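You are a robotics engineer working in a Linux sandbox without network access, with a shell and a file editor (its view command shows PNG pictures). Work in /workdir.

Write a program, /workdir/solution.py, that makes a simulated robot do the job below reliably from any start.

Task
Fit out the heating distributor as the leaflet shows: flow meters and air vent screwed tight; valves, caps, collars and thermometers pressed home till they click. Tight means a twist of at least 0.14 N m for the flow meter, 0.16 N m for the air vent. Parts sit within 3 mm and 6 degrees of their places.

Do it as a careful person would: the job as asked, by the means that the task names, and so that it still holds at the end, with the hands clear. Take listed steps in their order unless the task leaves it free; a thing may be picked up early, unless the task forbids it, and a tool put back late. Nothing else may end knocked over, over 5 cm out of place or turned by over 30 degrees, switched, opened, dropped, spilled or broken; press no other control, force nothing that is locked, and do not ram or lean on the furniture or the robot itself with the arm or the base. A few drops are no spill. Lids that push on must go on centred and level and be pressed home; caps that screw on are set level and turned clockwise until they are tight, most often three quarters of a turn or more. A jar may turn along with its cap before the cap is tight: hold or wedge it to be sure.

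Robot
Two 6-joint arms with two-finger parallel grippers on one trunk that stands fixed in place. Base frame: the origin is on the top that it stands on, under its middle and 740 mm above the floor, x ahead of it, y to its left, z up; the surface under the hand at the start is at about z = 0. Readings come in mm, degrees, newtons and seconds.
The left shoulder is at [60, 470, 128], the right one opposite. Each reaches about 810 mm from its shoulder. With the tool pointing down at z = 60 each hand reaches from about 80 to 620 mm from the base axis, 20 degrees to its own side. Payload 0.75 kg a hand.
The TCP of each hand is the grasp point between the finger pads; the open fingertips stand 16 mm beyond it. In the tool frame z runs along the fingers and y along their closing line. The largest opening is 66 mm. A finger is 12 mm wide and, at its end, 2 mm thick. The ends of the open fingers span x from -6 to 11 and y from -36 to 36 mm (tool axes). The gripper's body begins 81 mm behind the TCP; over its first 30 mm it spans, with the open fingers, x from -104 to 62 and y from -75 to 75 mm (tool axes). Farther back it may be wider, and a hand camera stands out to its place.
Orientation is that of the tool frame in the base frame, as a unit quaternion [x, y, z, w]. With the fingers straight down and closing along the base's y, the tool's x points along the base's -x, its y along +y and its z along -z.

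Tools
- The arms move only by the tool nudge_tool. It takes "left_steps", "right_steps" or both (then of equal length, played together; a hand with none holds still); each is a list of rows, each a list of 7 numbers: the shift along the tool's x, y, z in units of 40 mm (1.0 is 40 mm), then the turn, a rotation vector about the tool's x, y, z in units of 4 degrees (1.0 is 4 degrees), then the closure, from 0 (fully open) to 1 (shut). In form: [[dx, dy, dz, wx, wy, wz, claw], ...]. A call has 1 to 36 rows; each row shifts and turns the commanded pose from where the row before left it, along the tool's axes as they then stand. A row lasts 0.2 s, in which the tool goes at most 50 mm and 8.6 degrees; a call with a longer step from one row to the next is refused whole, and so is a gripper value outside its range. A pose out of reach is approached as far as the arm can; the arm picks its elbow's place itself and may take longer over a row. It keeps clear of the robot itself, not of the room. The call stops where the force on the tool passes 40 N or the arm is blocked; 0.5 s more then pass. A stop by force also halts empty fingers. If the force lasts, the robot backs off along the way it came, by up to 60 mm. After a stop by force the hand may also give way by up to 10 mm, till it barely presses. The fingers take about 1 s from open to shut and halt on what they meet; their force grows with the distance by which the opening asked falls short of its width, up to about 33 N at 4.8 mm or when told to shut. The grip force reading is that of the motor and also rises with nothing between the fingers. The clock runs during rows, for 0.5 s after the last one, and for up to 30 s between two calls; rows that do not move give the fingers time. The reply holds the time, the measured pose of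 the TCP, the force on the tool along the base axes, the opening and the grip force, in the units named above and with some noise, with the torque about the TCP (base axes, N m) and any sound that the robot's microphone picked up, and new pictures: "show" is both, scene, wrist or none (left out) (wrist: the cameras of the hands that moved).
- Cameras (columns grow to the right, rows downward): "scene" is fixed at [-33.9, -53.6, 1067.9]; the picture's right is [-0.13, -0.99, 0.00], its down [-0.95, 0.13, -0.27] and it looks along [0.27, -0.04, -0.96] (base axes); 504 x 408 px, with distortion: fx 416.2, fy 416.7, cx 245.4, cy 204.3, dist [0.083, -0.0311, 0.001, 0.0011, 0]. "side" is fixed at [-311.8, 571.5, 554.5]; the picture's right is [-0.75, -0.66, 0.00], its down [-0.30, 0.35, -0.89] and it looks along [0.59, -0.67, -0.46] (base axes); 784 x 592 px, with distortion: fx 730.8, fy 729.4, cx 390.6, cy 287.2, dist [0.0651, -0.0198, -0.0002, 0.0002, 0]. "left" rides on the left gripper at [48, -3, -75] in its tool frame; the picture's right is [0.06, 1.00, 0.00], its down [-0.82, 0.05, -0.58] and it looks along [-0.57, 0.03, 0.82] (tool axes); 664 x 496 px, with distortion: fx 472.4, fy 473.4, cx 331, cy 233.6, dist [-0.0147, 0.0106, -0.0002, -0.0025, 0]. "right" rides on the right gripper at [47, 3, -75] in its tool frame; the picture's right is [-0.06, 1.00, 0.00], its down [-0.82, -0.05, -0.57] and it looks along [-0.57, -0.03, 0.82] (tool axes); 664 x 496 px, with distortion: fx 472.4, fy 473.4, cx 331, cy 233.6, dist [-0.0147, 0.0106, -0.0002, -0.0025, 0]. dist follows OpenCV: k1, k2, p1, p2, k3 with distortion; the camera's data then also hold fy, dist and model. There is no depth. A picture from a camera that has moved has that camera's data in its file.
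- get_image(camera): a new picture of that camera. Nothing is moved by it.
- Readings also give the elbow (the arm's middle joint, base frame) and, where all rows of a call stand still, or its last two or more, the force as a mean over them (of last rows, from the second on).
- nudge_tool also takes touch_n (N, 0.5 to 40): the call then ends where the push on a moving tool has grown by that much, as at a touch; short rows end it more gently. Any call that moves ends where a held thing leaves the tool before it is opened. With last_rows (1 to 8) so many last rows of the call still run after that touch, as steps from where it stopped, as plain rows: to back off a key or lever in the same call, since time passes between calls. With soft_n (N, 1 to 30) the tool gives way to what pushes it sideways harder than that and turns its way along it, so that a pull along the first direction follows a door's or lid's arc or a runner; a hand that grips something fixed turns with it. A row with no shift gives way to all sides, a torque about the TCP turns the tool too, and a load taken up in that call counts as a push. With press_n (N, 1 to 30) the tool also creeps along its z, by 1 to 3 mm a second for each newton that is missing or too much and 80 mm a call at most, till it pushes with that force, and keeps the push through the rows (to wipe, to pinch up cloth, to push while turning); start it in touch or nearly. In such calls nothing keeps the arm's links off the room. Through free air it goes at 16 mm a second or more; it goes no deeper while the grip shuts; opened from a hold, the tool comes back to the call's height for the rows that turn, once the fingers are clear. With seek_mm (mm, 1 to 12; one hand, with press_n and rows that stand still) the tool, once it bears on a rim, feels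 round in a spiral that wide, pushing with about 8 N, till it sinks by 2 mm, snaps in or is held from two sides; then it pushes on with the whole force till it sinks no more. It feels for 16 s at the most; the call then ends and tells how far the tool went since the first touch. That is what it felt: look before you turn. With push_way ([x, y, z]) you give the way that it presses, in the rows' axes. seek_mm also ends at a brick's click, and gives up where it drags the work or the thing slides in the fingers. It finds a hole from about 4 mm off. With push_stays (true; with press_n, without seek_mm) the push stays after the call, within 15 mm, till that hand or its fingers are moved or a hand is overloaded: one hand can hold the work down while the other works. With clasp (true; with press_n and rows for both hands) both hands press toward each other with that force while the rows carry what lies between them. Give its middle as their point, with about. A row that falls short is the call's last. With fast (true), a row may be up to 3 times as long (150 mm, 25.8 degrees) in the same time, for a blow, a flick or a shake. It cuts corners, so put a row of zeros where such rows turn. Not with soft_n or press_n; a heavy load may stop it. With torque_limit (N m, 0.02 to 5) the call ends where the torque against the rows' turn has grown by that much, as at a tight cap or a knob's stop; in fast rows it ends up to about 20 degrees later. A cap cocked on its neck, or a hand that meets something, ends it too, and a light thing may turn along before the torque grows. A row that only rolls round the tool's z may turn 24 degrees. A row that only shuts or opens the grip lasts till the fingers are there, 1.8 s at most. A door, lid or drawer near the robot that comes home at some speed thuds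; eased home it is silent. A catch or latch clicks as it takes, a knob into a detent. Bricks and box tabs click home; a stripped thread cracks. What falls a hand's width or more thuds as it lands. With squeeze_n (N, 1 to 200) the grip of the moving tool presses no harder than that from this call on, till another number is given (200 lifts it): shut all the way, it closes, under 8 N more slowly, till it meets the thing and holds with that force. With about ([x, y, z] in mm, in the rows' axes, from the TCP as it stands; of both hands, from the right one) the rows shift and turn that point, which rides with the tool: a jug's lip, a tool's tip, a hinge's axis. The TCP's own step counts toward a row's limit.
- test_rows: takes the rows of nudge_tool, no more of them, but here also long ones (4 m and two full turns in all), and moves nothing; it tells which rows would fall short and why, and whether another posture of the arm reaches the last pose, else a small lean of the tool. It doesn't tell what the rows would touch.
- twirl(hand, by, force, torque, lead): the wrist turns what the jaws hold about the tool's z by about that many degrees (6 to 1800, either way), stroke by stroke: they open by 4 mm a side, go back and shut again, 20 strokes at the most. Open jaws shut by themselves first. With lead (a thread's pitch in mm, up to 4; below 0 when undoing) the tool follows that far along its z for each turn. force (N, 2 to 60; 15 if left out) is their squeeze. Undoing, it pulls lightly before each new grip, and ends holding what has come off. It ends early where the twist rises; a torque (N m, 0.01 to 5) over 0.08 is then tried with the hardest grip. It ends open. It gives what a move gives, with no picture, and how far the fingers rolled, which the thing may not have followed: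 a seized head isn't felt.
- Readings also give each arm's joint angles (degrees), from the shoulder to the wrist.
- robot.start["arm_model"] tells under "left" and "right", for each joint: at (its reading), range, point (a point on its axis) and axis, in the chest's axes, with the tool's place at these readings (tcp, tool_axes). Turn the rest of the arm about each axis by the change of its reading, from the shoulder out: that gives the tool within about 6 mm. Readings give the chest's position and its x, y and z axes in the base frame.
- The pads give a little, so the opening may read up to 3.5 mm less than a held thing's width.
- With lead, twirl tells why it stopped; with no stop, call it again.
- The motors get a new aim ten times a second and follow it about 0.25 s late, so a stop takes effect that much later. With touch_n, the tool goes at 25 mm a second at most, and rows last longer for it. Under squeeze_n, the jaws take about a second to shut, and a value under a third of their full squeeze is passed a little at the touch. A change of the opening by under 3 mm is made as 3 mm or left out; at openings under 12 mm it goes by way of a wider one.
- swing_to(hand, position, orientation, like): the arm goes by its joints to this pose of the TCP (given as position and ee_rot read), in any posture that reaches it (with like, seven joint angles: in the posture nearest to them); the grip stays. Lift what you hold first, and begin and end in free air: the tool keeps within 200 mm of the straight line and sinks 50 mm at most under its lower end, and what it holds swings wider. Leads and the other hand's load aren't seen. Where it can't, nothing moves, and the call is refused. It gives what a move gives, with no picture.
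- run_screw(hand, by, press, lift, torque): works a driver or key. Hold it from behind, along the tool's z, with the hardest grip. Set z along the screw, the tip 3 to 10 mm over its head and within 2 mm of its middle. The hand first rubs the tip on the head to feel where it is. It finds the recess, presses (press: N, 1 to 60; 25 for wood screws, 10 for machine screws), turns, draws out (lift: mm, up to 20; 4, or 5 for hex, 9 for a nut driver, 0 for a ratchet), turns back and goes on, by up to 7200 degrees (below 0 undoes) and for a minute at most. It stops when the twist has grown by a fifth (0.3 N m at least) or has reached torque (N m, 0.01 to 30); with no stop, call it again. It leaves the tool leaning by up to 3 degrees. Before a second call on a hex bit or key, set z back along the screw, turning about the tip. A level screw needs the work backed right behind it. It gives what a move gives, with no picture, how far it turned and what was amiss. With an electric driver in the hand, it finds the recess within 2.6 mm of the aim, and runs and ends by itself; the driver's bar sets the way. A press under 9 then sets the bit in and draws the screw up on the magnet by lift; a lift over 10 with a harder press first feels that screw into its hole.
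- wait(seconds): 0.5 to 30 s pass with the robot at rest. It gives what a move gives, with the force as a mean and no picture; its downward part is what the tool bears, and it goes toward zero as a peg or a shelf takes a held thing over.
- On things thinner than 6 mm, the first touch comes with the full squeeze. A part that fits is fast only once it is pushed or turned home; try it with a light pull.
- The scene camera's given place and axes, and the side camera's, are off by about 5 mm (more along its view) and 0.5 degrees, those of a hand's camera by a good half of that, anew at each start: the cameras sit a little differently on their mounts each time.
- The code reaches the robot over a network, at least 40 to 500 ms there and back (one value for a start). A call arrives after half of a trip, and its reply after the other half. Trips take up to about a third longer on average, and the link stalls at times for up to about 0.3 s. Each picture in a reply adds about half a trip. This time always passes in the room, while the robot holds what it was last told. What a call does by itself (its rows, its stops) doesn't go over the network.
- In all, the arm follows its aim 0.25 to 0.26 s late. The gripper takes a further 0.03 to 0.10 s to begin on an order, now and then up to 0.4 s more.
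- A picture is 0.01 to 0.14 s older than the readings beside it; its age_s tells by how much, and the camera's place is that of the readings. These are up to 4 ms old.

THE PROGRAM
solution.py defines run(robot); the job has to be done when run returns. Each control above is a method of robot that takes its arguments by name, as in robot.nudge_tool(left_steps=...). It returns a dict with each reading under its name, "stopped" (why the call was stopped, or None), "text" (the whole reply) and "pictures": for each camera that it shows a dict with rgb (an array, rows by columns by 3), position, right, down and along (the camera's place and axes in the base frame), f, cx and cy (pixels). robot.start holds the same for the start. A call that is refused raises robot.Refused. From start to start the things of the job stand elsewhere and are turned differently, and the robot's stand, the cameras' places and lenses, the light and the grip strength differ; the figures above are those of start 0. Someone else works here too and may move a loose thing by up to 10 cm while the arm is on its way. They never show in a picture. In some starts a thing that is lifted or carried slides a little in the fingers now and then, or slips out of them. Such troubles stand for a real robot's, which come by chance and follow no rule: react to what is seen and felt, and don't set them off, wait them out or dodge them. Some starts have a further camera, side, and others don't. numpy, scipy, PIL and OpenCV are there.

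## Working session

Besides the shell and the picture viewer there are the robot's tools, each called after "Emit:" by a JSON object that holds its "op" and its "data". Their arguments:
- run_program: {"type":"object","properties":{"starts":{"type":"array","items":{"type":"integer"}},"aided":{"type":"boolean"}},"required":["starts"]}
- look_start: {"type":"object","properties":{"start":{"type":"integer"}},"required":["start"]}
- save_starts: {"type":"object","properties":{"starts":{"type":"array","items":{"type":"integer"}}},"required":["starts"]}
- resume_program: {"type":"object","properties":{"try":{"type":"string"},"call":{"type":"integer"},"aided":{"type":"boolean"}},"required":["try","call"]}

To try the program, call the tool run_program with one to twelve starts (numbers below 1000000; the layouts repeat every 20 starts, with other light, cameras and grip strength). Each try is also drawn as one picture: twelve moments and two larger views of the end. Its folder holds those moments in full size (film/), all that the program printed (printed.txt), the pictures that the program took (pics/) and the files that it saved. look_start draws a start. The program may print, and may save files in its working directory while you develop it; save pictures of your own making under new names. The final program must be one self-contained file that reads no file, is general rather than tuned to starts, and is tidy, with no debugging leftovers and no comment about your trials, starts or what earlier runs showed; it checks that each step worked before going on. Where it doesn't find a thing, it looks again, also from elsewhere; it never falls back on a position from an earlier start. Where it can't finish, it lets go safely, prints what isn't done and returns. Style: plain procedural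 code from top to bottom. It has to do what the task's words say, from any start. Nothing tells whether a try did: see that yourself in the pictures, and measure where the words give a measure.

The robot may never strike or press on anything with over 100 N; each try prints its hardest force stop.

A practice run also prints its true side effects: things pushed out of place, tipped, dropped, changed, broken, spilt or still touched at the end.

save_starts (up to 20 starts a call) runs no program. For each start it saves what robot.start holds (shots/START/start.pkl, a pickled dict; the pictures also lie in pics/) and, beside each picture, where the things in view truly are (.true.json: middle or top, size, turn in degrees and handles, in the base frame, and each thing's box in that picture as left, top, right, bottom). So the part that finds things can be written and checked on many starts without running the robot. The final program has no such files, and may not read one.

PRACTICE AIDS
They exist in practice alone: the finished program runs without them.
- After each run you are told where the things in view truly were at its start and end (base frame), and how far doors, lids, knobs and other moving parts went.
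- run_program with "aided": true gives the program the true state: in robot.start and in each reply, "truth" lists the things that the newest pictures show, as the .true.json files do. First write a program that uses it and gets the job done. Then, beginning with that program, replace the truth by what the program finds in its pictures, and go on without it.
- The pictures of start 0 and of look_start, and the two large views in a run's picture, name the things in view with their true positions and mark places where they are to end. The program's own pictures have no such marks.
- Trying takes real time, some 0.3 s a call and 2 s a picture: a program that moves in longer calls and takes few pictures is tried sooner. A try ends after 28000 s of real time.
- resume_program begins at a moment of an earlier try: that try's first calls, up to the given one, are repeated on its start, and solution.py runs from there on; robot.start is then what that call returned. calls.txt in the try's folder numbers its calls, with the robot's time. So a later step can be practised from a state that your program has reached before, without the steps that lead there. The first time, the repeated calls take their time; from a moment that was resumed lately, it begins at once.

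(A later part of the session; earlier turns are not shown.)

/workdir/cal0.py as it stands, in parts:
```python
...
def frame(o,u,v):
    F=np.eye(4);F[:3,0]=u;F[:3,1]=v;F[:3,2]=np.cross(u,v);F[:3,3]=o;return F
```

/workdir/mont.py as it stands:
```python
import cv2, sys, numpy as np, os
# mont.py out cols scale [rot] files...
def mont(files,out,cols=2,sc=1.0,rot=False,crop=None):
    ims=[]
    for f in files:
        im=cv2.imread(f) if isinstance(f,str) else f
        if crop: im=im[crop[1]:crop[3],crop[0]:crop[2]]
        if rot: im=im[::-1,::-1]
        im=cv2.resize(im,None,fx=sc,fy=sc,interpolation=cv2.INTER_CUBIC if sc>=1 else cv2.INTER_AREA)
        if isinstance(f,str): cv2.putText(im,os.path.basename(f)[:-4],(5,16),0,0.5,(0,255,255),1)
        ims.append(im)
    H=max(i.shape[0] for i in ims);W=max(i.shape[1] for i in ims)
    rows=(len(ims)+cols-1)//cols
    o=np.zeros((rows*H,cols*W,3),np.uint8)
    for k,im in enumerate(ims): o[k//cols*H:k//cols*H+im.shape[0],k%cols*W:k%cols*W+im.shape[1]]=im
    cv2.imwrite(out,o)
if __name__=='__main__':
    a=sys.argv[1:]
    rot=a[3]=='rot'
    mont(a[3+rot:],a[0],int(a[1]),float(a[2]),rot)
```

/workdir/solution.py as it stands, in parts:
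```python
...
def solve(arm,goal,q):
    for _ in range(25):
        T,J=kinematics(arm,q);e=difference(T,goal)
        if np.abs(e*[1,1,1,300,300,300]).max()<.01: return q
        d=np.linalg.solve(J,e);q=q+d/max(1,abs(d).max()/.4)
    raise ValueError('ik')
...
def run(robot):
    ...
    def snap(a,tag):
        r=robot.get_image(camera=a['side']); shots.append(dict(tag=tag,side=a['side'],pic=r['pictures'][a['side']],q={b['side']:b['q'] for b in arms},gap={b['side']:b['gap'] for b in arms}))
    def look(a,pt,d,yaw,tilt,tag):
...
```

View /workdir/v/a.png

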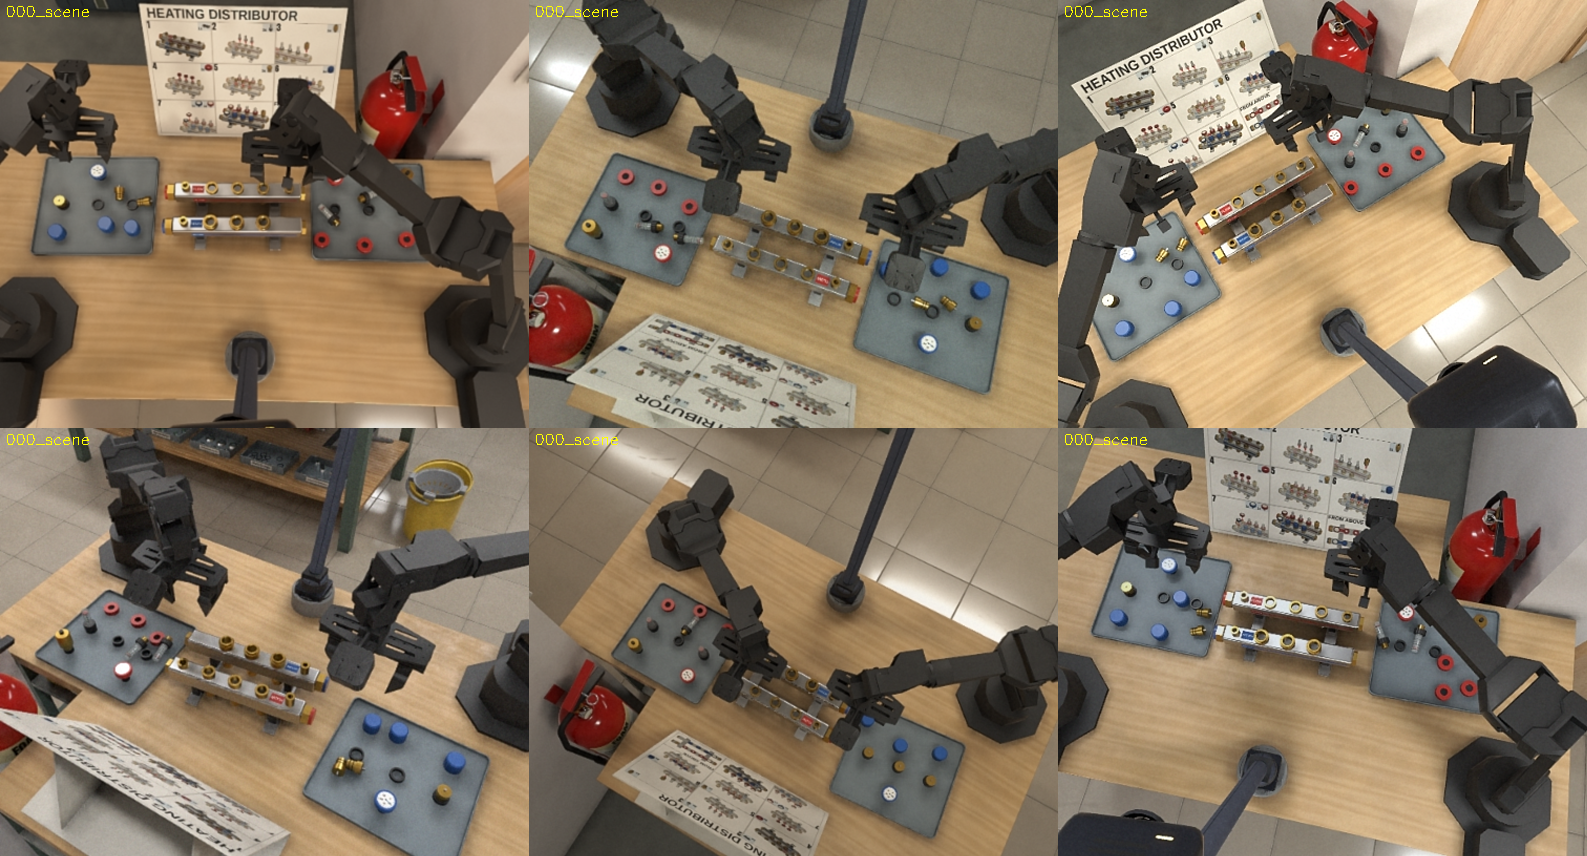

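```bash
cd /workdir; cat > src/a_head.py <<'E'
"""Fits out the heating distributor in the order of its leaflet.

The hand cameras find the distributor and calibrate both arms against it. Each part is then found,
picked, measured in the fingers, set into its seat, screwed or pressed home, and checked.
Lengths are in mm, forces in N, joint angles in radians and other angles in degrees.
"""
from itertools import product
from types import SimpleNamespace as Record

import cv2
import numpy as np
from scipy.optimize import least_squares
from scipy.spatial import ConvexHull
from scipy.spatial.transform import Rotation

UP = np.array([0.0, 0.0, 1.0])
RANDOM = np.random.default_rng(0)


class Setback(Exception):
    """A step did not go as planned."""
E
cat > src/b_geom.py <<'E'


# ---------------------------------------------------------------- poses

def pose(position=(0, 0, 0), turn=(0, 0, 0)):
    """A 4 x 4 pose from a position and a rotation vector."""
    T = np.eye(4)
    T[:3, :3] = cv2.Rodrigues(np.radians(turn, dtype=float))[0]
    T[:3, 3] = position
    return T


def inverse(T):
    out = np.eye(4)
    out[:3, :3] = T[:3, :3].T
    out[:3, 3] = -T[:3, :3].T @ T[:3, 3]
    return out


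def apply(T, points):
    return np.asarray(points) @ T[:3, :3].T + T[:3, 3]


def raised(T, height):
    return pose((0, 0, height)) @ T


def along(T, distance):
    """The pose T shifted along its own z."""
    return T @ pose((0, 0, distance))


def difference(A, B):
    """The shift and the turn, in the outer frame's axes, that lead from pose A to pose B."""
    return np.r_[B[:3, 3] - A[:3, 3], Rotation.from_matrix(B[:3, :3] @ A[:3, :3].T).as_rotvec(degrees=True)]


def moved(T, by):
    """The pose T shifted by by[:3] and turned about its own origin by by[3:], in the outer frame's axes."""
    out = pose(turn=by[3:]) @ T
    out[:3, 3] = T[:3, 3] + by[:3]
    return out


def length(v):
    return np.linalg.norm(v, axis=-1)


def unit(v):
    return v / np.maximum(length(v), 1e-9)[..., None]


def angle_between(a, b):
    return np.degrees(np.arccos(np.clip(a @ b, -1, 1)))


def bearing(v):
    return np.degrees(np.arctan2(v[1], v[0]))


def leaning(position, yaw, tilt):
    """A pose whose z leans from the vertical by tilt toward the direction yaw."""
    return pose(position, (0, 0, yaw)) @ pose(turn=(0, tilt, 0))


def hand_pose(position, yaw, tilt=0):
    """Fingers down and the camera looking toward yaw; a positive tilt lowers the camera's side."""
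    return leaning(position, yaw, 180 - tilt)


def ramp(value, low, high):
    return np.clip((value - low) / (high - low), 0, 1)
E
cat > src/c_shapes.py <<'E'


# ---------------------------------------------------------------- shapes

PLAIN, BRASS, RED, BLUE, BLACK, WHITE = range(6)


def shape(name, solids, rings, lines=(), marks=()):
    """Solids are upright cylinders (x, y, bottom, top, radius, colour) and marks are flat ones that only
    give a colour. Rings (x, y, z, radius) and lines (two points each) are the edges seen in pictures."""
    solids = np.array(solids, float).reshape(-1, 6)
    return Record(name=name, solids=solids, rings=np.array(rings, float).reshape(-1, 4),
                  lines=np.array(lines, float).reshape(-1, 2, 3),
                  painted=np.vstack([solids, np.reshape(marks, (-1, 6))]))


def turned(name, solids, rings, marks=()):
    """A shape that is round about its z. It is given from its foot up, and its origin is its middle."""
    half = solids[-1][1] / 2
    solids, marks = ([(0, 0, low - half, high - half, *rest) for low, high, *rest in rows] for rows in (solids, marks))
    made = shape(name, solids, [(0, 0, z - half, radius) for z, radius in rings], marks=marks)
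    made.half = half
    return made


def thermometer(name, colour):
    return turned(name, [(0, 20, 3.5, PLAIN), (20, 33, 18, colour)],
                  [(0, 3.5), (20, 18), (32, 18), (33, 14)], [(33, 33.1, 14, WHITE)])


def nest(height, radius, bore):
    return turned("nest", [(0, height, radius, BLACK)], [(0, radius), (height, radius), (height, bore)],
                  [(height, height + 0.1, bore, PLAIN)])


FLOW_METER = turned("flow meter", [(0, 10, 7.5, BRASS), (10, 23, 13.5, BLACK), (23, 62, 7.3, PLAIN)],
                    [(0, 7.5), (10, 13.5), (23, 13.5), (30, 7.3), (36, 7.3), (42, 7.3), (48, 7.3), (54, 7.3), (62, 7.3)])
AIR_VENT = turned("air vent", [(0, 10, 5.5, BRASS), (10, 16, 10.5, BRASS), (16, 52, 15, BRASS), (52, 61, 4.5, BLACK)],
                  [(0, 5.5), (10, 10.5), (16, 15), (51, 15), (52, 4.5), (61, 4.5)])
COLLAR = turned("collar", [(0, 12, 16.5, RED)], [(0, 16.5), (12, 16.5), (12, 8)], [(12, 12.1, 8, PLAIN)])
VALVE = turned("valve insert", [(0, 17, 8.6, BRASS), (17, 28, 11.8, BRASS), (28, 34, 1.75, PLAIN)],
               [(0, 8.6), (6, 8.6), (12, 8.6), (17, 11.8), (28, 11.8), (34, 1.75)])
CAP = turned("cap", [(0, 25, 16, BLUE), (25, 27, 14, BLUE)], [(0, 16), (25, 16), (27, 14)])
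RED_THERMOMETER = thermometer("red thermometer", RED)
BLUE_THERMOMETER = thermometer("blue thermometer", BLUE)

TRAY_FLOOR = 4
BAR_TOP = 73
MIDDLE = 85                 # height of the distributor's origin, which lies between its middle sockets
FLOW_BAR, RETURN_BAR = 40, -40
CIRCUITS, WELL_END, VENT_END = (56, 0, -56), 112, -112


def distributor():
    solids, rings, lines, marks = [], [], [], []
    sockets = [(FLOW_BAR, y, 8.4, [(84, 13.3)]) for y in CIRCUITS]
    sockets += [(RETURN_BAR, y, 9.3, [(85.2, 15.8), (90, 13)]) for y in CIRCUITS]
    sockets += [(x, WELL_END, 4.15, [(94, 8.85)]) for x in (FLOW_BAR, RETURN_BAR)]
    sockets += [(FLOW_BAR, VENT_END, 6.3, [(84, 10.8)])]
    for x, y, bore, steps in sockets:
        low = BAR_TOP - MIDDLE
        rings.append((x, y, low, steps[0][1]))
        for top, radius in steps:
            solids.append((x, y, low, top - MIDDLE, radius, BRASS))
            low = top - MIDDLE
            rings.append((x, y, low, radius))
        rings.append((x, y, low, bore))
        marks.append((x, y, low, low + 0.1, bore, PLAIN))
    for x, colour in ((FLOW_BAR, RED), (RETURN_BAR, BLUE)):
        z = BAR_TOP - MIDDLE
        corners = [(x - 8.75, 73.7, z), (x + 8.75, 73.7, z), (x + 8.75, 99.3, z), (x - 8.75, 99.3, z)]
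        lines += list(zip(corners, corners[1:] + corners[:1]))
        marks += [(x, y, z, z + 0.1, 8.7, colour) for y in (82.4, 90.6)]
    return shape("distributor", solids, rings, lines, marks)


DISTRIBUTOR = distributor()

# The hand in the tool frame. A finger is given by sections: z, x from and to, y from and to beyond half the gap.
FINGER = np.array([(17, -1.3, 10.2, 0, 2.2), (0, -8, 13, 1, 9.5), (-31, -20.5, 22, 4, 24.5),
                   (-48, -27, 32, 5, 29), (-72, -20, 23, 7, 28)])
FINGER_EDGES = np.array([[(10.2, 0, 17), (-1.3, 0, 17)], [(-1.3, 0, 17), (-18.4, 4.6, -30)],
                         [(9.9, 5.8, 9), (15.9, 17.9, -20)]])
PALM = np.array([[(-34, -76, -105), (32, 76, -72)], [(32, -14, -112), (62, 14, -67)],
                 [(-115, -24, -145), (-30, 24, -94)], [(-38, -38, -235), (38, 38, -105)]])
WIDEST = 66


def both_sides(points, gap):
    """Points on one finger, placed on both fingers at that opening."""
    points = points + (0, gap / 2, 0)
    return np.concatenate([points, points * (1, -1, 1)])


def thing(kind, at):
    return Record(shape=kind, pose=at)
E
cat > src/d_arm.py <<'E'


# ---------------------------------------------------------------- arms

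AXES = np.degrees([(0, 0, 1), (0, 1, 0), (0, 1, 0), (0, 0, 1), (0, 1, 0), (0, 0, 1)])
FRICTION = np.radians([0.17, 0.05, 0.05, 0.1, 0.2, 0.1])     # lag of each joint behind its command
SOFTNESS = np.radians([0, 0.125, 0.08, 0.1, 0.1, 0])         # further lag for each N m of gravity
LOWEST = np.radians([-150, -80, 16, -140, 14, -165])
HIGHEST = np.radians([150, 75, 158, 140, 120, 165])


def make_arm(robot, side):
    model = robot.start["arm_model"][side]
    shoulder, elbow, wrist = np.array(model["point"])[[1, 3, 5]]
    links = [0, length(elbow - shoulder), length(wrist - elbow), 0, length(model["tcp"] - wrist), 0]
    arm = Record(side=side, shoulder=shoulder + robot.start["chest position"], links=links,
                 errors=np.zeros(19), sense=np.zeros(6), claw=0.0, held=None)
    read(arm, robot.start)
    arm.aim = arm.q + lead(arm, arm.q)
    picture = robot.start["pictures"][side]
    lens = pose(picture["position"])
    lens[:3, :3] = Rotation.from_matrix(np.transpose([picture[k] for k in ("right", "down", "along")])).as_matrix()
    arm.drawn_mount = inverse(frames(arm, arm.q)[-1]) @ lens
    return arm


def frames(arm, q):
    """The pose at each joint, from the waist out; the last one is the tool's."""
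    T, out = pose(arm.shoulder), []
    for angle, axis, link in zip(q, AXES, arm.links):
        T = T @ pose(turn=axis * angle)
        out.append(T)
        T = T.copy()
        T[:3, 3] += link * T[:3, 2]
    return out


def joints(arm, T):
    """The joint angles that give the tool this pose; a pose out of reach gives a straight elbow."""
    _, upper, fore, _, hand, _ = arm.links
    wrist = T[:3, 3] - hand * T[:3, 2] - arm.shoulder
    span = length(wrist)
    waist = np.arctan2(wrist[1], wrist[0])
    bend = np.arccos(np.clip((span ** 2 - upper ** 2 - fore ** 2) / (2 * upper * fore), -1, 1))
    lean = np.arccos(wrist[2] / span) - np.arctan2(fore * np.sin(bend), upper + fore * np.cos(bend))
    R = leaning((0, 0, 0), np.degrees(waist), np.degrees(lean + bend))[:3, :3].T @ T[:3, :3]
    return np.array([waist, lean, bend, np.arctan2(R[1, 2], R[0, 2]), np.arccos(np.clip(R[2, 2], -1, 1)),
                     np.arctan2(R[2, 1], -R[2, 0])])


def within_limits(q):
    return bool(np.all((q > LOWEST) & (q < HIGHEST)))


def gravity(arm, q):
    """The torque of the arm's weight on each joint (N m)."""
    links = np.array(frames(arm, q))
    axes = links[np.arange(6), :3, AXES.argmax(1)]
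    masses = ((1.0, links[4, :3, 3]), (0.9, along(links[5], -90)[:3, 3]))
    return sum(-9.81e-3 * mass * np.cross(axes, place - links[:, :3, 3])[:, 2] for mass, place in masses)


def lead(arm, q):
    """How far the command has to lie ahead of joints that last moved in the sense arm.sense."""
    load = SOFTNESS * gravity(arm, q)
    return arm.sense * (FRICTION + np.abs(load)) - load


def misreading(arm, q):
    """True joint angles less those that are read: a fixed part, and a part that grows with the load."""
    return np.radians(arm.errors[:6] + np.r_[0, arm.errors[6:10], 0] * gravity(arm, q))


def tool(arm, q=None):
    """Where the tool truly is at these joint readings."""
    q = arm.q if q is None else q
    return pose(arm.errors[10:13]) @ frames(arm, q + misreading(arm, q))[-1]


def mount(arm):
    """The hand camera's pose in the tool frame."""
    return moved(arm.drawn_mount, arm.errors[13:19])


def readings_for(arm, T):
    """The joint readings at which the tool truly has this pose."""
    q = joints(arm, pose(-arm.errors[10:13]) @ T)
    return q - misreading(arm, q - misreading(arm, q))


def read(arm, reply):
    T = pose(reply[arm.side + "_position"])
    T[:3, :3] = Rotation.from_quat(reply[arm.side + "_ee_rot"]).as_matrix()
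    arm.q, arm.gap = joints(arm, T), reply[arm.side + "_finger_gap"]
    arm.force = np.array(reply.get(arm.side + "_mean force", reply[arm.side + "_contact_force"]))


def send(robot, arm, steps, **options):
    """Play steps (shift and turn along the tool's axes) with the present closure."""
    rows = [[*map(float, np.divide(step, (40, 40, 40, 4, 4, 4))), arm.claw] for step in steps]
    reply = robot.nudge_tool(**{arm.side + "_steps": rows}, **options)
    read(arm, reply)
    return reply


def follow(robot, arm, path, free=True, **options):
    """Lead the joints through these readings. After a move in free air the lag is known anew."""
    steps, before, command = [], arm.q, frames(arm, arm.aim)[-1]
    for q in path:
        arm.sense = np.where(np.abs(q - before) > 1e-5, np.sign(q - before), arm.sense)
        before, arm.aim = q, q + lead(arm, q)
        following = frames(arm, arm.aim)[-1]
        steps.append(difference(np.eye(4), inverse(command) @ following))
        command = following
    for first in range(0, len(steps), 36):
        reply = send(robot, arm, steps[first:first + 36], **options)
        if reply["stopped"]:
            arm.sense = np.zeros(6)
            break
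    if free or reply["stopped"]:
        arm.aim = arm.q + lead(arm, arm.q)
    return reply


def joint_line(arm, start, end, pace=26):
    """Evenly turning joints, eased at both ends, with the tool going at most pace mm a row."""
    poses = [frames(arm, q)[-1] for q in np.linspace(start, end, 7)]
    steps = np.array([difference(A, B) for A, B in zip(poses, poses[1:])])
    rows = 6 * max(length(steps[:, :3]).max() / pace, length(steps[:, 3:]).max() / 6.5)
    count = int(np.ceil(rows)) + 2
    speeds = np.minimum(1, (np.minimum(np.arange(count), np.arange(count)[::-1]) + 1) / 3)
    return list(start + (np.cumsum(speeds) / speeds.sum())[:, None] * (end - start))


def straight_line(arm, start, end, pace):
    """The joint readings that take the tool straight from one pose to another."""
    step = difference(start, end)
    count = max(1, int(np.ceil(max(length(step[:3]) / pace, length(step[3:]) / 4))))
    return [readings_for(arm, moved(start, step * (k + 1) / count)) for k in range(count)]


def unhindered(reply):
    if reply["stopped"]:
        raise Setback("the arm was stopped: " + reply["stopped"])


def glide(robot, arm, goal, pace=10, **options):
    unhindered(follow(robot, arm, straight_line(arm, tool(arm), goal, pace), **options))


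def settle(robot, arm, goal, onward, tolerance=0.4):
    """Come to rest at a pose with each joint's friction taken up in the sense of the move that follows."""
    q = readings_for(arm, goal)
    sense = np.where(readings_for(arm, onward) >= q, 1, -1)
    for _ in range(4):
        run_up = sense * np.radians([0.3, 0.3, 0.4, 0.6, 0.6, 0.6])
        back = q - run_up
        unhindered(follow(robot, arm, joint_line(arm, arm.q, back, 10) + [back, q - run_up / 2, q - run_up / 4, q, q]))
        if length(difference(tool(arm), goal)[:3]) < tolerance:
            return


def set_gap(robot, arm, gap, **options):
    arm.claw = float(np.clip(1 - gap / WIDEST, 0, 1))
    return send(robot, arm, np.zeros((2, 6)), **options)
E
cat > src/e_vision.py <<'E'


# ---------------------------------------------------------------- pictures

def look(robot, arm):
    """A picture from the hand's camera, with the posture at which it was taken."""
    reply = send(robot, arm, np.zeros((2, 6)), show="wrist")
    return make_view(arm, reply["pictures"][arm.side])


def make_view(arm, picture):
    K = np.array([[picture["f"], 0, picture["cx"]], [0, picture.get("fy", picture["f"]), picture["cy"]], [0, 0, 1]])
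    lens = np.array(picture.get("dist", np.zeros(5)), float)
    rgb = cv2.undistort(np.ascontiguousarray(picture["rgb"]), K, lens).astype(np.float32)
    r, g, b = np.moveaxis(np.log(blurred(rgb, 0.7) + 14), 2, 0)
    light = (r + g + b) / 3
    tones = np.dstack([light, 1.3 * ((r + g) / 2 - b), 1.3 * (r - g)])
    usual = np.percentile(light, 70)
    colours = np.zeros(light.shape + (6,), np.float32)
    colours[..., BRASS] = ramp(2 * g - r - b, 0.22, 0.42) * ramp(r - b, 0.3, 0.5)
    colours[..., RED] = ramp(r - g, 0.5, 0.8)
    colours[..., BLUE] = ramp(b - r, 0.5, 0.75)
    grey = 1 - colours.max(2)
    colours[..., BLACK] = grey * ramp(usual - light, 0.45, 0.7)
    colours[..., WHITE] = grey * ramp(light - usual, 0.15, 0.35) * ramp(np.abs(r - b), 0.4, 0.25)
    return Record(arm=arm, q=arm.q, gap=arm.gap, K=K, tones=tones, colours=colours, grain=edge_directions(tones))


def blurred(image, sigma):
    return cv2.GaussianBlur(image, (0, 0), sigma)


def edge_directions(tones):
    """The doubled angle of each pixel's edge as a vector, of length 1 where the edge is plain to see."""
    dx, dy = (cv2.Sobel(tones, cv2.CV_32F, *order, scale=0.25) for order in ((1, 0), (0, 1)))
    doubled = np.dstack([(dx * dx - dy * dy).sum(2), (2 * dx * dy).sum(2)])
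    return doubled / (length(doubled)[..., None] + 0.12 ** 2)


def camera(view):
    return tool(view.arm, view.q) @ mount(view.arm)


def project(view, eye, points):
    local = (points - eye[:3, 3]) @ eye[:3, :3]
    return local[..., :2] / np.maximum(local[..., 2:], 1) * view.K[[0, 1], [0, 1]] + view.K[:2, 2]


def sample(image, pixels):
    """The image at these pixels, and zero beyond its border."""
    flat = pixels.reshape(-1, 2).astype(np.float32)
    padded = np.vstack([flat, np.zeros((512 - len(flat) % 512, 2), np.float32)]).reshape(-1, 512, 2)
    values = cv2.remap(image, padded, None, cv2.INTER_LINEAR)
    return values.reshape(-1, *image.shape[2:])[:len(flat)].reshape(pixels.shape[:-1] + image.shape[2:])


def entries(solids, source, targets, inset=0.0):
    """At what share of the way from the source to each target each solid is entered (inf if it is missed)."""
    way = (targets - source)[:, None] + 1e-9
    offset = source[:2] - solids[:, :2]
    a, b = (way[..., :2] ** 2).sum(-1), (offset * way[..., :2]).sum(-1)
    root = np.sqrt(np.maximum(b * b - a * ((offset ** 2).sum(-1) - (solids[:, 4] - inset) ** 2), 0))
    ends = (solids[:, 2] + inset - source[2]) / way[..., 2], (solids[:, 3] - inset - source[2]) / way[..., 2]
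    enter = np.maximum((-b - root) / a, np.minimum(*ends))
    return np.where((np.minimum((-b + root) / a, np.maximum(*ends)) > enter) & (enter > 0), enter, np.inf)


def finger_faces():
    corners = [(x, y, z) for z, x0, x1, y0, y1 in FINGER[:4] for x in (x0, x1) for y in (y0, y1)]
    return ConvexHull(corners).equations


FINGER_FACES = finger_faces()


def in_sight(view, eye, points, things):
    """Which points lie in the picture and behind neither a finger nor one of the things."""
    pixels = project(view, eye, points)
    seen = np.all((pixels > 6) & (pixels < np.subtract(view.tones.shape[1::-1], 7)), axis=1)
    for other in things:
        inward = inverse(other.pose)
        shares = entries(other.shape.solids, apply(inward, eye[:3, 3]), apply(inward, points), 0.3)
        seen &= shares.min(1, initial=np.inf) > 1
    to_tool = mount(view.arm) @ inverse(eye)
    for flip in ((1, 1, 1), (1, -1, 1)):
        source, targets = (apply(to_tool, p) * flip - (0, view.gap / 2, 0) for p in (eye[:3, 3], points))
        outside = FINGER_FACES[:, :3] @ source + FINGER_FACES[:, 3] - 0.8
        rate = (targets - source) @ FINGER_FACES[:, :3].T + 1e-9
        crossing = -outside / rate
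        seen &= np.where(rate < 0, crossing, 0).max(1) > np.minimum(np.where(rate > 0, crossing, 1).min(1), 1)
    return seen


def outline(item, eye):
    """Points on a thing's edges and on its contour as seen from the eye, and the edges' directions there."""
    source = apply(inverse(item.pose), eye[:3, 3])
    points, ways, lines = [], [], list(item.shape.lines)
    for x, y, z, radius in item.shape.rings:
        angles = np.linspace(0, 2 * np.pi, int(8 + 2.5 * radius), endpoint=False)
        points.append(np.c_[x + radius * np.cos(angles), y + radius * np.sin(angles), np.full_like(angles, z)])
        ways.append(np.c_[-np.sin(angles), np.cos(angles), 0 * angles])
    for x, y, low, high, radius, _ in item.shape.solids:
        away = source[:2] - (x, y)
        if length(away) > radius and high - low > 3:
            for angle in np.arctan2(away[1], away[0]) + np.arccos(radius / length(away)) * np.array([1, -1]):
                lines.append([(x + radius * np.cos(angle), y + radius * np.sin(angle), z) for z in (low, high)])
    for start, end in np.array(lines).reshape(-1, 2, 3):
        points.append(np.linspace(start, end, int(length(end - start) / 2) + 3)[1:-1])
        ways.append(np.tile(unit(end - start), (len(points[-1]), 1)))
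    return apply(item.pose, np.vstack(points)), np.vstack(ways) @ item.pose[:3, :3].T


def visible_edges(view, eye, things, others):
    """The visible edge points of the things, and the edges' normals in the picture."""
    points, ways = map(np.vstack, zip(*(outline(item, eye) for item in things)))
    seen = in_sight(view, eye, points, things + others)
    return points[seen], normals(view, eye, points[seen], ways[seen])


def normals(view, eye, points, ways):
    return unit(project(view, eye, points + 0.1 * ways) - project(view, eye, points))[:, ::-1] * (1, -1)


def patches(view, eye, item, others):
    """Points that show each of a thing's colours, and points just beside it that should not, with weights."""
    inward, painted = inverse(item.pose), item.shape.painted
    source = apply(inward, eye[:3, 3])
    sizes = painted[:, 4] * (2 * painted[:, 4] + painted[:, 3] - painted[:, 2])
    chosen = painted[RANDOM.choice(len(painted), 500, p=sizes / sizes.sum())]
    angles, radii = RANDOM.uniform(0, 2 * np.pi, 500), (chosen[:, 4] + 6) * np.sqrt(RANDOM.random(500))
    targets = np.c_[chosen[:, 0] + radii * np.cos(angles), chosen[:, 1] + radii * np.sin(angles),
                    RANDOM.uniform(chosen[:, 2] - 6, chosen[:, 3] + 6)]
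    shares = entries(painted, source, targets)
    hit = np.isfinite(shares.min(1))
    points = apply(item.pose, source + np.where(hit, shares.min(1), 1)[:, None] * (targets - source))
    shown = np.where(hit, painted[shares.argmin(1), 5], PLAIN).astype(int)
    seen = in_sight(view, eye, points, others)
    weights = np.zeros((500, 6), np.float32)
    for colour in set(shown[seen]) - {PLAIN}:
        inside, beside = seen & (shown == colour), seen & ~hit
        share = np.sqrt(inside.sum())
        weights[inside, colour] = share / inside.sum()
        weights[beside, colour] = -0.7 * share / max(beside.sum(), 1)
    used = weights.any(1)
    return points[used], weights[used] / max(weights[weights > 0].sum(), 1e-6)


def displaced(points, centre, changes):
    """The points under each of many changes of pose about a centre."""
    turns = Rotation.from_rotvec(changes[:, 3:], degrees=True).as_matrix()
    return (points - centre) @ turns.transpose(0, 2, 1) + (centre + changes[:, None, :3])


def colour_match(view, eye, points, weights):
    pixels = project(view, eye, points)
    return sum(sample(np.ascontiguousarray(view.colours[..., colour]), pixels) @ weights[:, colour]
               for colour in np.flatnonzero(weights.any(0))) + np.zeros(points.shape[:-2])


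def hunt(views, item, others, spread, rounds=7):
    """Move a thing to where colours and edges fit best nearby. The spread is a 6 x 6 root of its covariance."""
    scope = spread
    for blur in np.geomspace(4, 1.5, rounds):
        changes = np.vstack([np.zeros(6), RANDOM.normal(size=(300, 6)) @ scope.T])
        scores = np.zeros(len(changes))
        for view in views:
            eye, centre = camera(view), item.pose[:3, 3]
            points, weights = patches(view, eye, item, others)
            scores += colour_match(view, eye, displaced(points, centre, changes), weights)
            points, across = (part[::2] for part in visible_edges(view, eye, [item], others))
            doubled = np.c_[across[:, 0] ** 2 - across[:, 1] ** 2, 2 * across[:, 0] * across[:, 1]]
            found = sample(blurred(view.grain, blur), project(view, eye, displaced(points, centre, changes)))
            scores += blur / 2 * (found * doubled).sum((1, 2)) / (len(points) + 10)
        best = changes[np.argsort(-scores)[:20]]
        item.pose = moved(item.pose, best[:10].mean(0))
        scope = np.linalg.cholesky(0.7 * np.cov(best.T) + 0.25 * scope @ scope.T + 1e-6 * np.eye(6))


def nearest_edges(view, pixels, across, reach):
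    """How far along each normal the nearest plain edge lies, and how much that is worth."""
    steps = np.arange(-int(2.5 * reach) - 3, int(2.5 * reach) + 4)
    line = pixels[:, None] + steps[:, None] * across[:, None]
    profile = sum(sample(view.tones, line + aside * (across[:, ::-1] * (1, -1))[:, None]) for aside in (-1.5, 0, 1.5)) / 3
    slope = length(profile[:, 2:] - profile[:, :-2])
    before, here, after = slope[:, :-2], slope[:, 1:-1], slope[:, 2:]
    worth = (here >= before) * (here > after) * here ** 2 / (here ** 2 + 0.12 ** 2) * (0.7 + 0.3 * here / (here + 0.3))
    best = np.arange(len(pixels)), (worth * np.exp(-steps[2:-2] ** 2 / (2 * reach ** 2))).argmax(1)
    peak = np.clip(0.5 * (before - after)[best] / np.minimum((before - 2 * here + after)[best], -1e-6), -1, 1)
    offsets = steps[2:-2][best[1]] + peak
    return offsets, worth[best] / (1 + (offsets / (0.6 * reach)) ** 2)


def snap(views, edges, start, spread, reach=3.0):
    """Refine a pose on the edges that edges(view, eye, pose) gives. The answer holds the pose, how well
    the edges fit (0 to 1), how many were in sight, and what the pictures tell about the pose."""
    at, prior = start, np.linalg.inv(spread @ spread.T)
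    eyes = [camera(view) for view in views]
    for width in np.geomspace(reach, 1.5, 8):
        information, pull, worths = np.zeros((6, 6)), np.zeros(6), []
        for view, eye in zip(views, eyes):
            points, across = edges(view, eye, at)
            pixels = project(view, eye, points)
            offsets, worth = nearest_edges(view, pixels, across, width)
            rates = ((project(view, eye, displaced(points, at[:3, 3], np.eye(6) * 0.01)) - pixels) * across).sum(2) * 100
            information += (rates * worth) @ rates.T / 4
            pull += (rates * worth) @ offsets / 4
            worths += list(worth)
        at = moved(at, np.linalg.solve(information + prior, pull - prior @ difference(start, at)))
    return Record(pose=at, quality=np.sum(worths) / (len(worths) + 3), count=len(worths), information=information)


def fit(views, things, others, spread, reach=3.0):
    """Refine the pose of the first of some things that move as one."""
    places = [(item.shape, inverse(things[0].pose) @ item.pose) for item in things]

    def edges(view, eye, at):
        return visible_edges(view, eye, [thing(kind, at @ place) for kind, place in places], others)

    return snap(views, edges, things[0].pose, spread, reach)


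def spread_of(shift, turn, axes=np.eye(4)):
    """Standard deviations along and about the axes of a pose, as a root of their covariance."""
    return np.kron(np.eye(2), axes[:3, :3]) * np.r_[np.broadcast_to(shift, 3), np.broadcast_to(turn, 3)]
E
cat > src/f_calib.py <<'E'


# ---------------------------------------------------------------- calibration

# What is to be expected of an arm's errors: joints, their give under load, the arm's base, the camera's mount.
USUAL_ERRORS = np.r_[[3] * 6, 0.1, 0.2, 0.4, 0.4, [1.5] * 3, [3] * 3, [0.3] * 3]


def sight_fingers(view):
    """Where the open fingers are before the camera. They are darker than what lies behind them."""
    model = thing(shape("fingers", [], [], both_sides(FINGER_EDGES, view.gap)), tool(view.arm, view.q))
    eye, light = camera(view), blurred(view.tones[..., 0], 2.5)
    points, ways = outline(model, eye)
    across = normals(view, eye, points, ways)
    middles = apply(model.pose, both_sides(np.array([(3, 8, -8)]), view.gap))
    inward = project(view, eye, np.repeat(middles, len(points) // 2, axis=0)) - project(view, eye, points)
    across *= 3 * np.sign((across * inward).sum(1))[:, None]
    shifts = np.mgrid[-8:8.1:0.8, -6:6.1:0.8, -10:10.1:1.25].reshape(3, -1).T @ model.pose[:3, :3].T
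    pixels = project(view, eye, points + shifts[:, None])
    contrast = np.tanh(3 * (sample(light, pixels - across) - sample(light, pixels + across))).mean(1)

    def edges(view, eye, at):
        points, ways = outline(thing(model.shape, at), eye)
        return points, normals(view, eye, points, ways)

    return snap([view], edges, pose(shifts[contrast.argmax()]) @ model.pose, spread_of(3, 0.2), 4)


def search_distributor(view):
    """The best fit of the distributor anywhere before the robot."""
    eye, fits = camera(view), []
    model = thing(DISTRIBUTOR, pose((300, 0, MIDDLE)))
    changes = np.array([(x, y, z, 0, 0, yaw) for x, y, z, yaw in
                        product(range(-90, 91, 5), range(-130, 131, 5), (-16, 0, 16), range(-12, 13, 4))], float)
    points, weights = patches(Record(**{**vars(view), "gap": 1e3}), eye, model, [])
    hazy = Record(K=view.K, colours=np.dstack([blurred(layer, 4) for layer in np.moveaxis(view.colours, 2, 0)]))
    scores = np.concatenate([colour_match(hazy, eye, displaced(points, model.pose[:3, 3], batch), weights)
                             for batch in np.array_split(changes, 20)])
    for _ in range(4):
        best = changes[scores.argmax()]
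        scores[length(changes[:, :2] - best[:2]) < 25] = -np.inf
        fits.append(sight_distributor(view, moved(model.pose, best), spread_of((4, 4, 10), 3)))
    return max(fits, key=lambda found: found.quality)


def sight_distributor(view, guess, spread):
    model = thing(DISTRIBUTOR, guess)
    hunt([view], model, [], spread, 9)
    return fit([view], [model], [], spread_of(20, 10), 4)


def keep_sighting(world, view, found, of_fingers=False):
    """Keep a pose as the camera saw it, with the weights that it deserves."""
    slack = np.diag([0.1] * 3 + [0.3] * 3 if of_fingers else [0.35] * 3 + [0.1] * 3) ** 2
    covariance = np.linalg.inv(found.information + 1e-6 * np.eye(6)) + slack
    world.sightings.append(Record(arm=view.arm, q=view.q, seen=inverse(camera(view)) @ found.pose, of_fingers=of_fingers,
                                  weights=np.linalg.inv(np.linalg.cholesky(covariance))))


def calibrate(world):
    """Find the arms' errors and the distributor's place that agree best with all sightings."""
    def adopt(values):
        world.arms[0].errors, world.arms[1].errors, (x, y, z, yaw) = np.split(values, (19, 38))
        world.distributor.pose = pose((x, y, z), (0, 0, yaw))

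    def misfit(values):
        adopt(values)
        rows = [values[:38] / np.tile(USUAL_ERRORS, 2), (values[38:] - (300, 0, MIDDLE, 0)) / (50, 80, 0.5, 8)]
        for sighting in world.sightings:
            hand = tool(sighting.arm, sighting.q)
            expected = hand if sighting.of_fingers else world.distributor.pose
            rows.append(sighting.weights @ difference(expected, hand @ mount(sighting.arm) @ sighting.seen))
        return np.concatenate(rows)

    at = world.distributor.pose
    start = np.r_[world.arms[0].errors, world.arms[1].errors, at[:3, 3], bearing(at[:3, 0])]
    answer = least_squares(misfit, start, loss="soft_l1", f_scale=2.5, x_scale="jac", ftol=1e-4)
    adopt(answer.x)
    return answer
E
cat > build.sh <<'E'
#!/bin/sh
# build.sh [extra files] : concatenates the sources into solution.py
cd /workdir; cat src/[a-y]_*.py "$@" > solution.py
E
chmod +x build.sh
cat > lib.py <<'E'
# dev: loads the production sources into this namespace
import glob,pickle,json,time,sys
for _f in sorted(glob.glob('/workdir/src/[a-y]_*.py')): exec(compile(open(_f).read(),_f,'exec'))
from mont import mont
np.set_printoptions(suppress=True,linewidth=220,precision=2,formatter={'float':lambda x:f'{x:6.2f}'})
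def bgr(pic):
    K=np.array([[pic["f"],0,pic["cx"]],[0,pic.get("fy",pic["f"]),pic["cy"]],[0,0,1]])
    return cv2.undistort(np.ascontiguousarray(pic['rgb'][:,:,::-1]),K,np.array(pic['dist'],float))
def view_bgr(v):
    l,y,r=np.moveaxis(v.tones,2,0);y=y/1.3;r=r/1.3
    b=l-2*y/3;g=b+y-r/2;rr=g+r
    return np.clip(np.exp(np.dstack([b,g,rr]))-14,0,255).astype(np.uint8)
def draw(v,things,others=[],sc=1,im=None,col=(0,255,0)):
    if im is None: im=cv2.resize(view_bgr(v),None,fx=sc,fy=sc,interpolation=cv2.INTER_CUBIC)
    eye=camera(v)
    if things:
        for u in project(v,eye,visible_edges(v,eye,things,others)[0]): cv2.circle(im,tuple((((u+.5)*sc-.5)*16).astype(int)),12,col,-1,cv2.LINE_AA,4)
    return im
def colour_bgr(v):
    return np.clip(100+v.colours@(np.array([[100]*3,[0,220,255],[0,0,255],[255,0,0],[0,0,0],[255,255,255]])-100),0,255).astype(np.uint8)
def truth(i):
    T={}
    for f in glob.glob(f'/workdir/shots/{i%20}/pics/*.true.json'):
        for t in json.load(open(f))['things']: T[(t['name'],tuple(t['centre']))]=t
    return list(T.values())
E
cat > t1.py <<'E'
from lib import *
s,log=pickle.load(open('runs/003_start0/log.pkl','rb'))
robot=Record(start=s);arms={h:make_arm(robot,h) for h in('left','right')}
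world=Record(arms=list(arms.values()),sightings=[],distributor=thing(DISTRIBUTOR,pose((300,0,85))))
for a in arms.values(): print(a.links,np.degrees(a.q),a.drawn_mount.round(3).tolist(),gravity(a,a.q))
V=[]
for h,r in log:
    if h in r['pictures']: read(arms[h],r);V.append(make_view(arms[h],r['pictures'][h]))
ims=[]
for v in V:
    t=time.time();f=sight_fingers(v);t1=time.time();g=search_distributor(v)
    print(v.arm.side,round(f.quality,2),(inverse(tool(v.arm,v.q))@f.pose)[:3,3],round(t1-t,2),'|',round(g.quality,2),g.count,difference(pose(),g.pose),round(time.time()-t1,2))
    ims.append(draw(v,[thing(DISTRIBUTOR,g.pose)]))
mont(ims[:6]+[colour_bgr(v) for v in V[:3]],'v/a.png',3,.8)
E
python t1.py
```

```text
[0, np.float64(305.8984308557336), np.float64(299.962497655957), 0, np.float64(199.71492182608688), 0] [-50.14  18.61  64.23   0.02  97.89 -50.03] [[0.059, -0.816, -0.575, 47.8], [0.998, 0.049, 0.034, -3.037], [0.0, -0.576, 0.818, -75.654], [0.0, 0.0, 0.0, 1.0]] [  0.00   7.35   5.53  -0.00  -0.01  -0.00]
[0, np.float64(305.8837360828457), np.float64(299.98734973328453), 0, np.float64(199.7168495645773), 0] [ 60.22  27.59  45.89  -0.05 107.29  60.09] [[-0.062, -0.817, -0.574, 47.446], [0.998, -0.051, -0.035, 3.087], [-0.0, -0.575, 0.818, -75.459], [0.0, 0.0, 0.0, 1.0]] [  0.00   7.99   5.35   0.00  -0.01  -0.00]
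right 0.72 [  0.14   0.05   3.59] 0.07 | 0.61 994 [300.35 -39.79  83.64   0.11  -3.84   2.18] 1.86
right 0.48 [ -1.51   0.11  -6.24] 0.04 | 0.6 558 [291.47 -42.59  80.34  -0.35  -3.97   3.69] 1.03
right 0.67 [  0.15   0.05   3.60] 0.04 | 0.63 841 [296.46 -41.65  81.10  -0.10  -3.99   2.76] 1.86
right 0.74 [  0.14   0.05   3.57] 0.03 | 0.61 881 [298.85 -41.18  82.35  -0.06  -4.12   2.57] 1.8
right 0.77 [  0.15   0.05   3.50] 0.03 | 0.63 1089 [298.95 -44.41  79.99  -0.51  -4.29   2.66] 1.89
right 0.8 [  0.14   0.06   3.54] 0.04 | 0.63 998 [299.78 -47.29  77.75  -1.04  -4.48   2.48] 1.89
right 0.77 [  0.13   0.06   3.55] 0.04 | 0.62 957 [291.61 -48.46  73.43  -1.77  -4.59   3.33] 1.81
right 0.75 [  0.14   0.04   3.57] 0.04 | 0.66 859 [290.27 -34.88  89.52  -0.28  -4.31   4.16] 1.89
right 0.74 [  0.14   0.05   3.58] 0.04 | 0.63 771 [291.82 -28.91  92.34   0.49  -3.52   4.40] 1.79
right 0.73 [  0.15   0.05   3.55] 0.03 | 0.61 417 [284.29 -27.32  91.01   0.28  -2.99   5.24] 1.11
right 0.72 [  0.14   0.05   3.55] 0.03 | 0.61 828 [291.16 -28.83  92.27   0.22  -3.49   4.70] 1.79
right 0.74 [  0.14   0.06   3.58] 0.04 | 0.61 938 [294.57 -41.78  74.74   0.14  -3.70   0.75] 1.69
right 0.76 [  0.13   0.06   3.57] 0.03 | 0.61 670 [298.66 -41.06  81.43   0.13  -4.18   2.51] 0.88
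right 0.77 [  0.13   0.05   3.55] 0.03 | 0.63 1030 [297.28 -43.74  77.67  -0.13  -3.71   1.38] 1.81
left 0.66 [ -1.13  -0.52   3.48] 0.04 | 0.64 957 [287.34 -63.10  82.81  -1.24  -1.41  -2.66] 1.79
left 0.65 [ -1.14  -0.52   3.52] 0.04 | 0.64 532 [284.07 -59.90  82.71  -1.08  -1.65  -2.81] 1.54
left 0.65 [ -1.17  -0.54   3.52] 0.03 | 0.65 722 [287.77 -60.76  81.80  -1.13  -1.59  -2.73] 1.67
left 0.7 [ -1.15  -0.52   3.43] 0.04 | 0.64 888 [287.17 -64.29  82.41  -1.50  -1.31  -2.66] 1.61
left 0.74 [ -1.17  -0.53   3.47] 0.03 | 0.63 981 [285.66 -62.56  82.30  -1.60  -1.38  -2.58] 1.29
left 0.76 [ -1.15  -0.54   3.43] 0.03 | 0.62 929 [285.11 -61.42  82.51  -1.55  -1.06  -2.67] 1.18
left 0.73 [ -1.17  -0.52   3.48] 0.04 | 0.64 904 [285.91 -60.86  84.52  -1.49  -2.35  -2.41] 1.16
left 0.69 [ -1.16  -0.53   3.49] 0.04 | 0.64 868 [283.95 -65.43  87.45  -0.82  -1.90  -2.98] 1.42
left 0.69 [ -1.15  -0.53   3.45] 0.04 | 0.65 883 [285.57 -63.93  84.11   0.11  -1.04  -3.10] 1.86
left 0.68 [ -1.16  -0.52   3.50] 0.04 | 0.66 481 [280.90 -63.66  82.44   0.45  -0.67  -3.21] 1.67
left 0.68 [ -1.14  -0.53   3.49] 0.04 | 0.63 845 [286.27 -63.56  82.52  -2.08  -1.59  -1.95] 1.84
left 0.74 [ -1.14  -0.53   3.42] 0.04 | 0.67 624 [287.13 -60.90  81.65  -0.92  -1.25  -2.61] 1.66
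```

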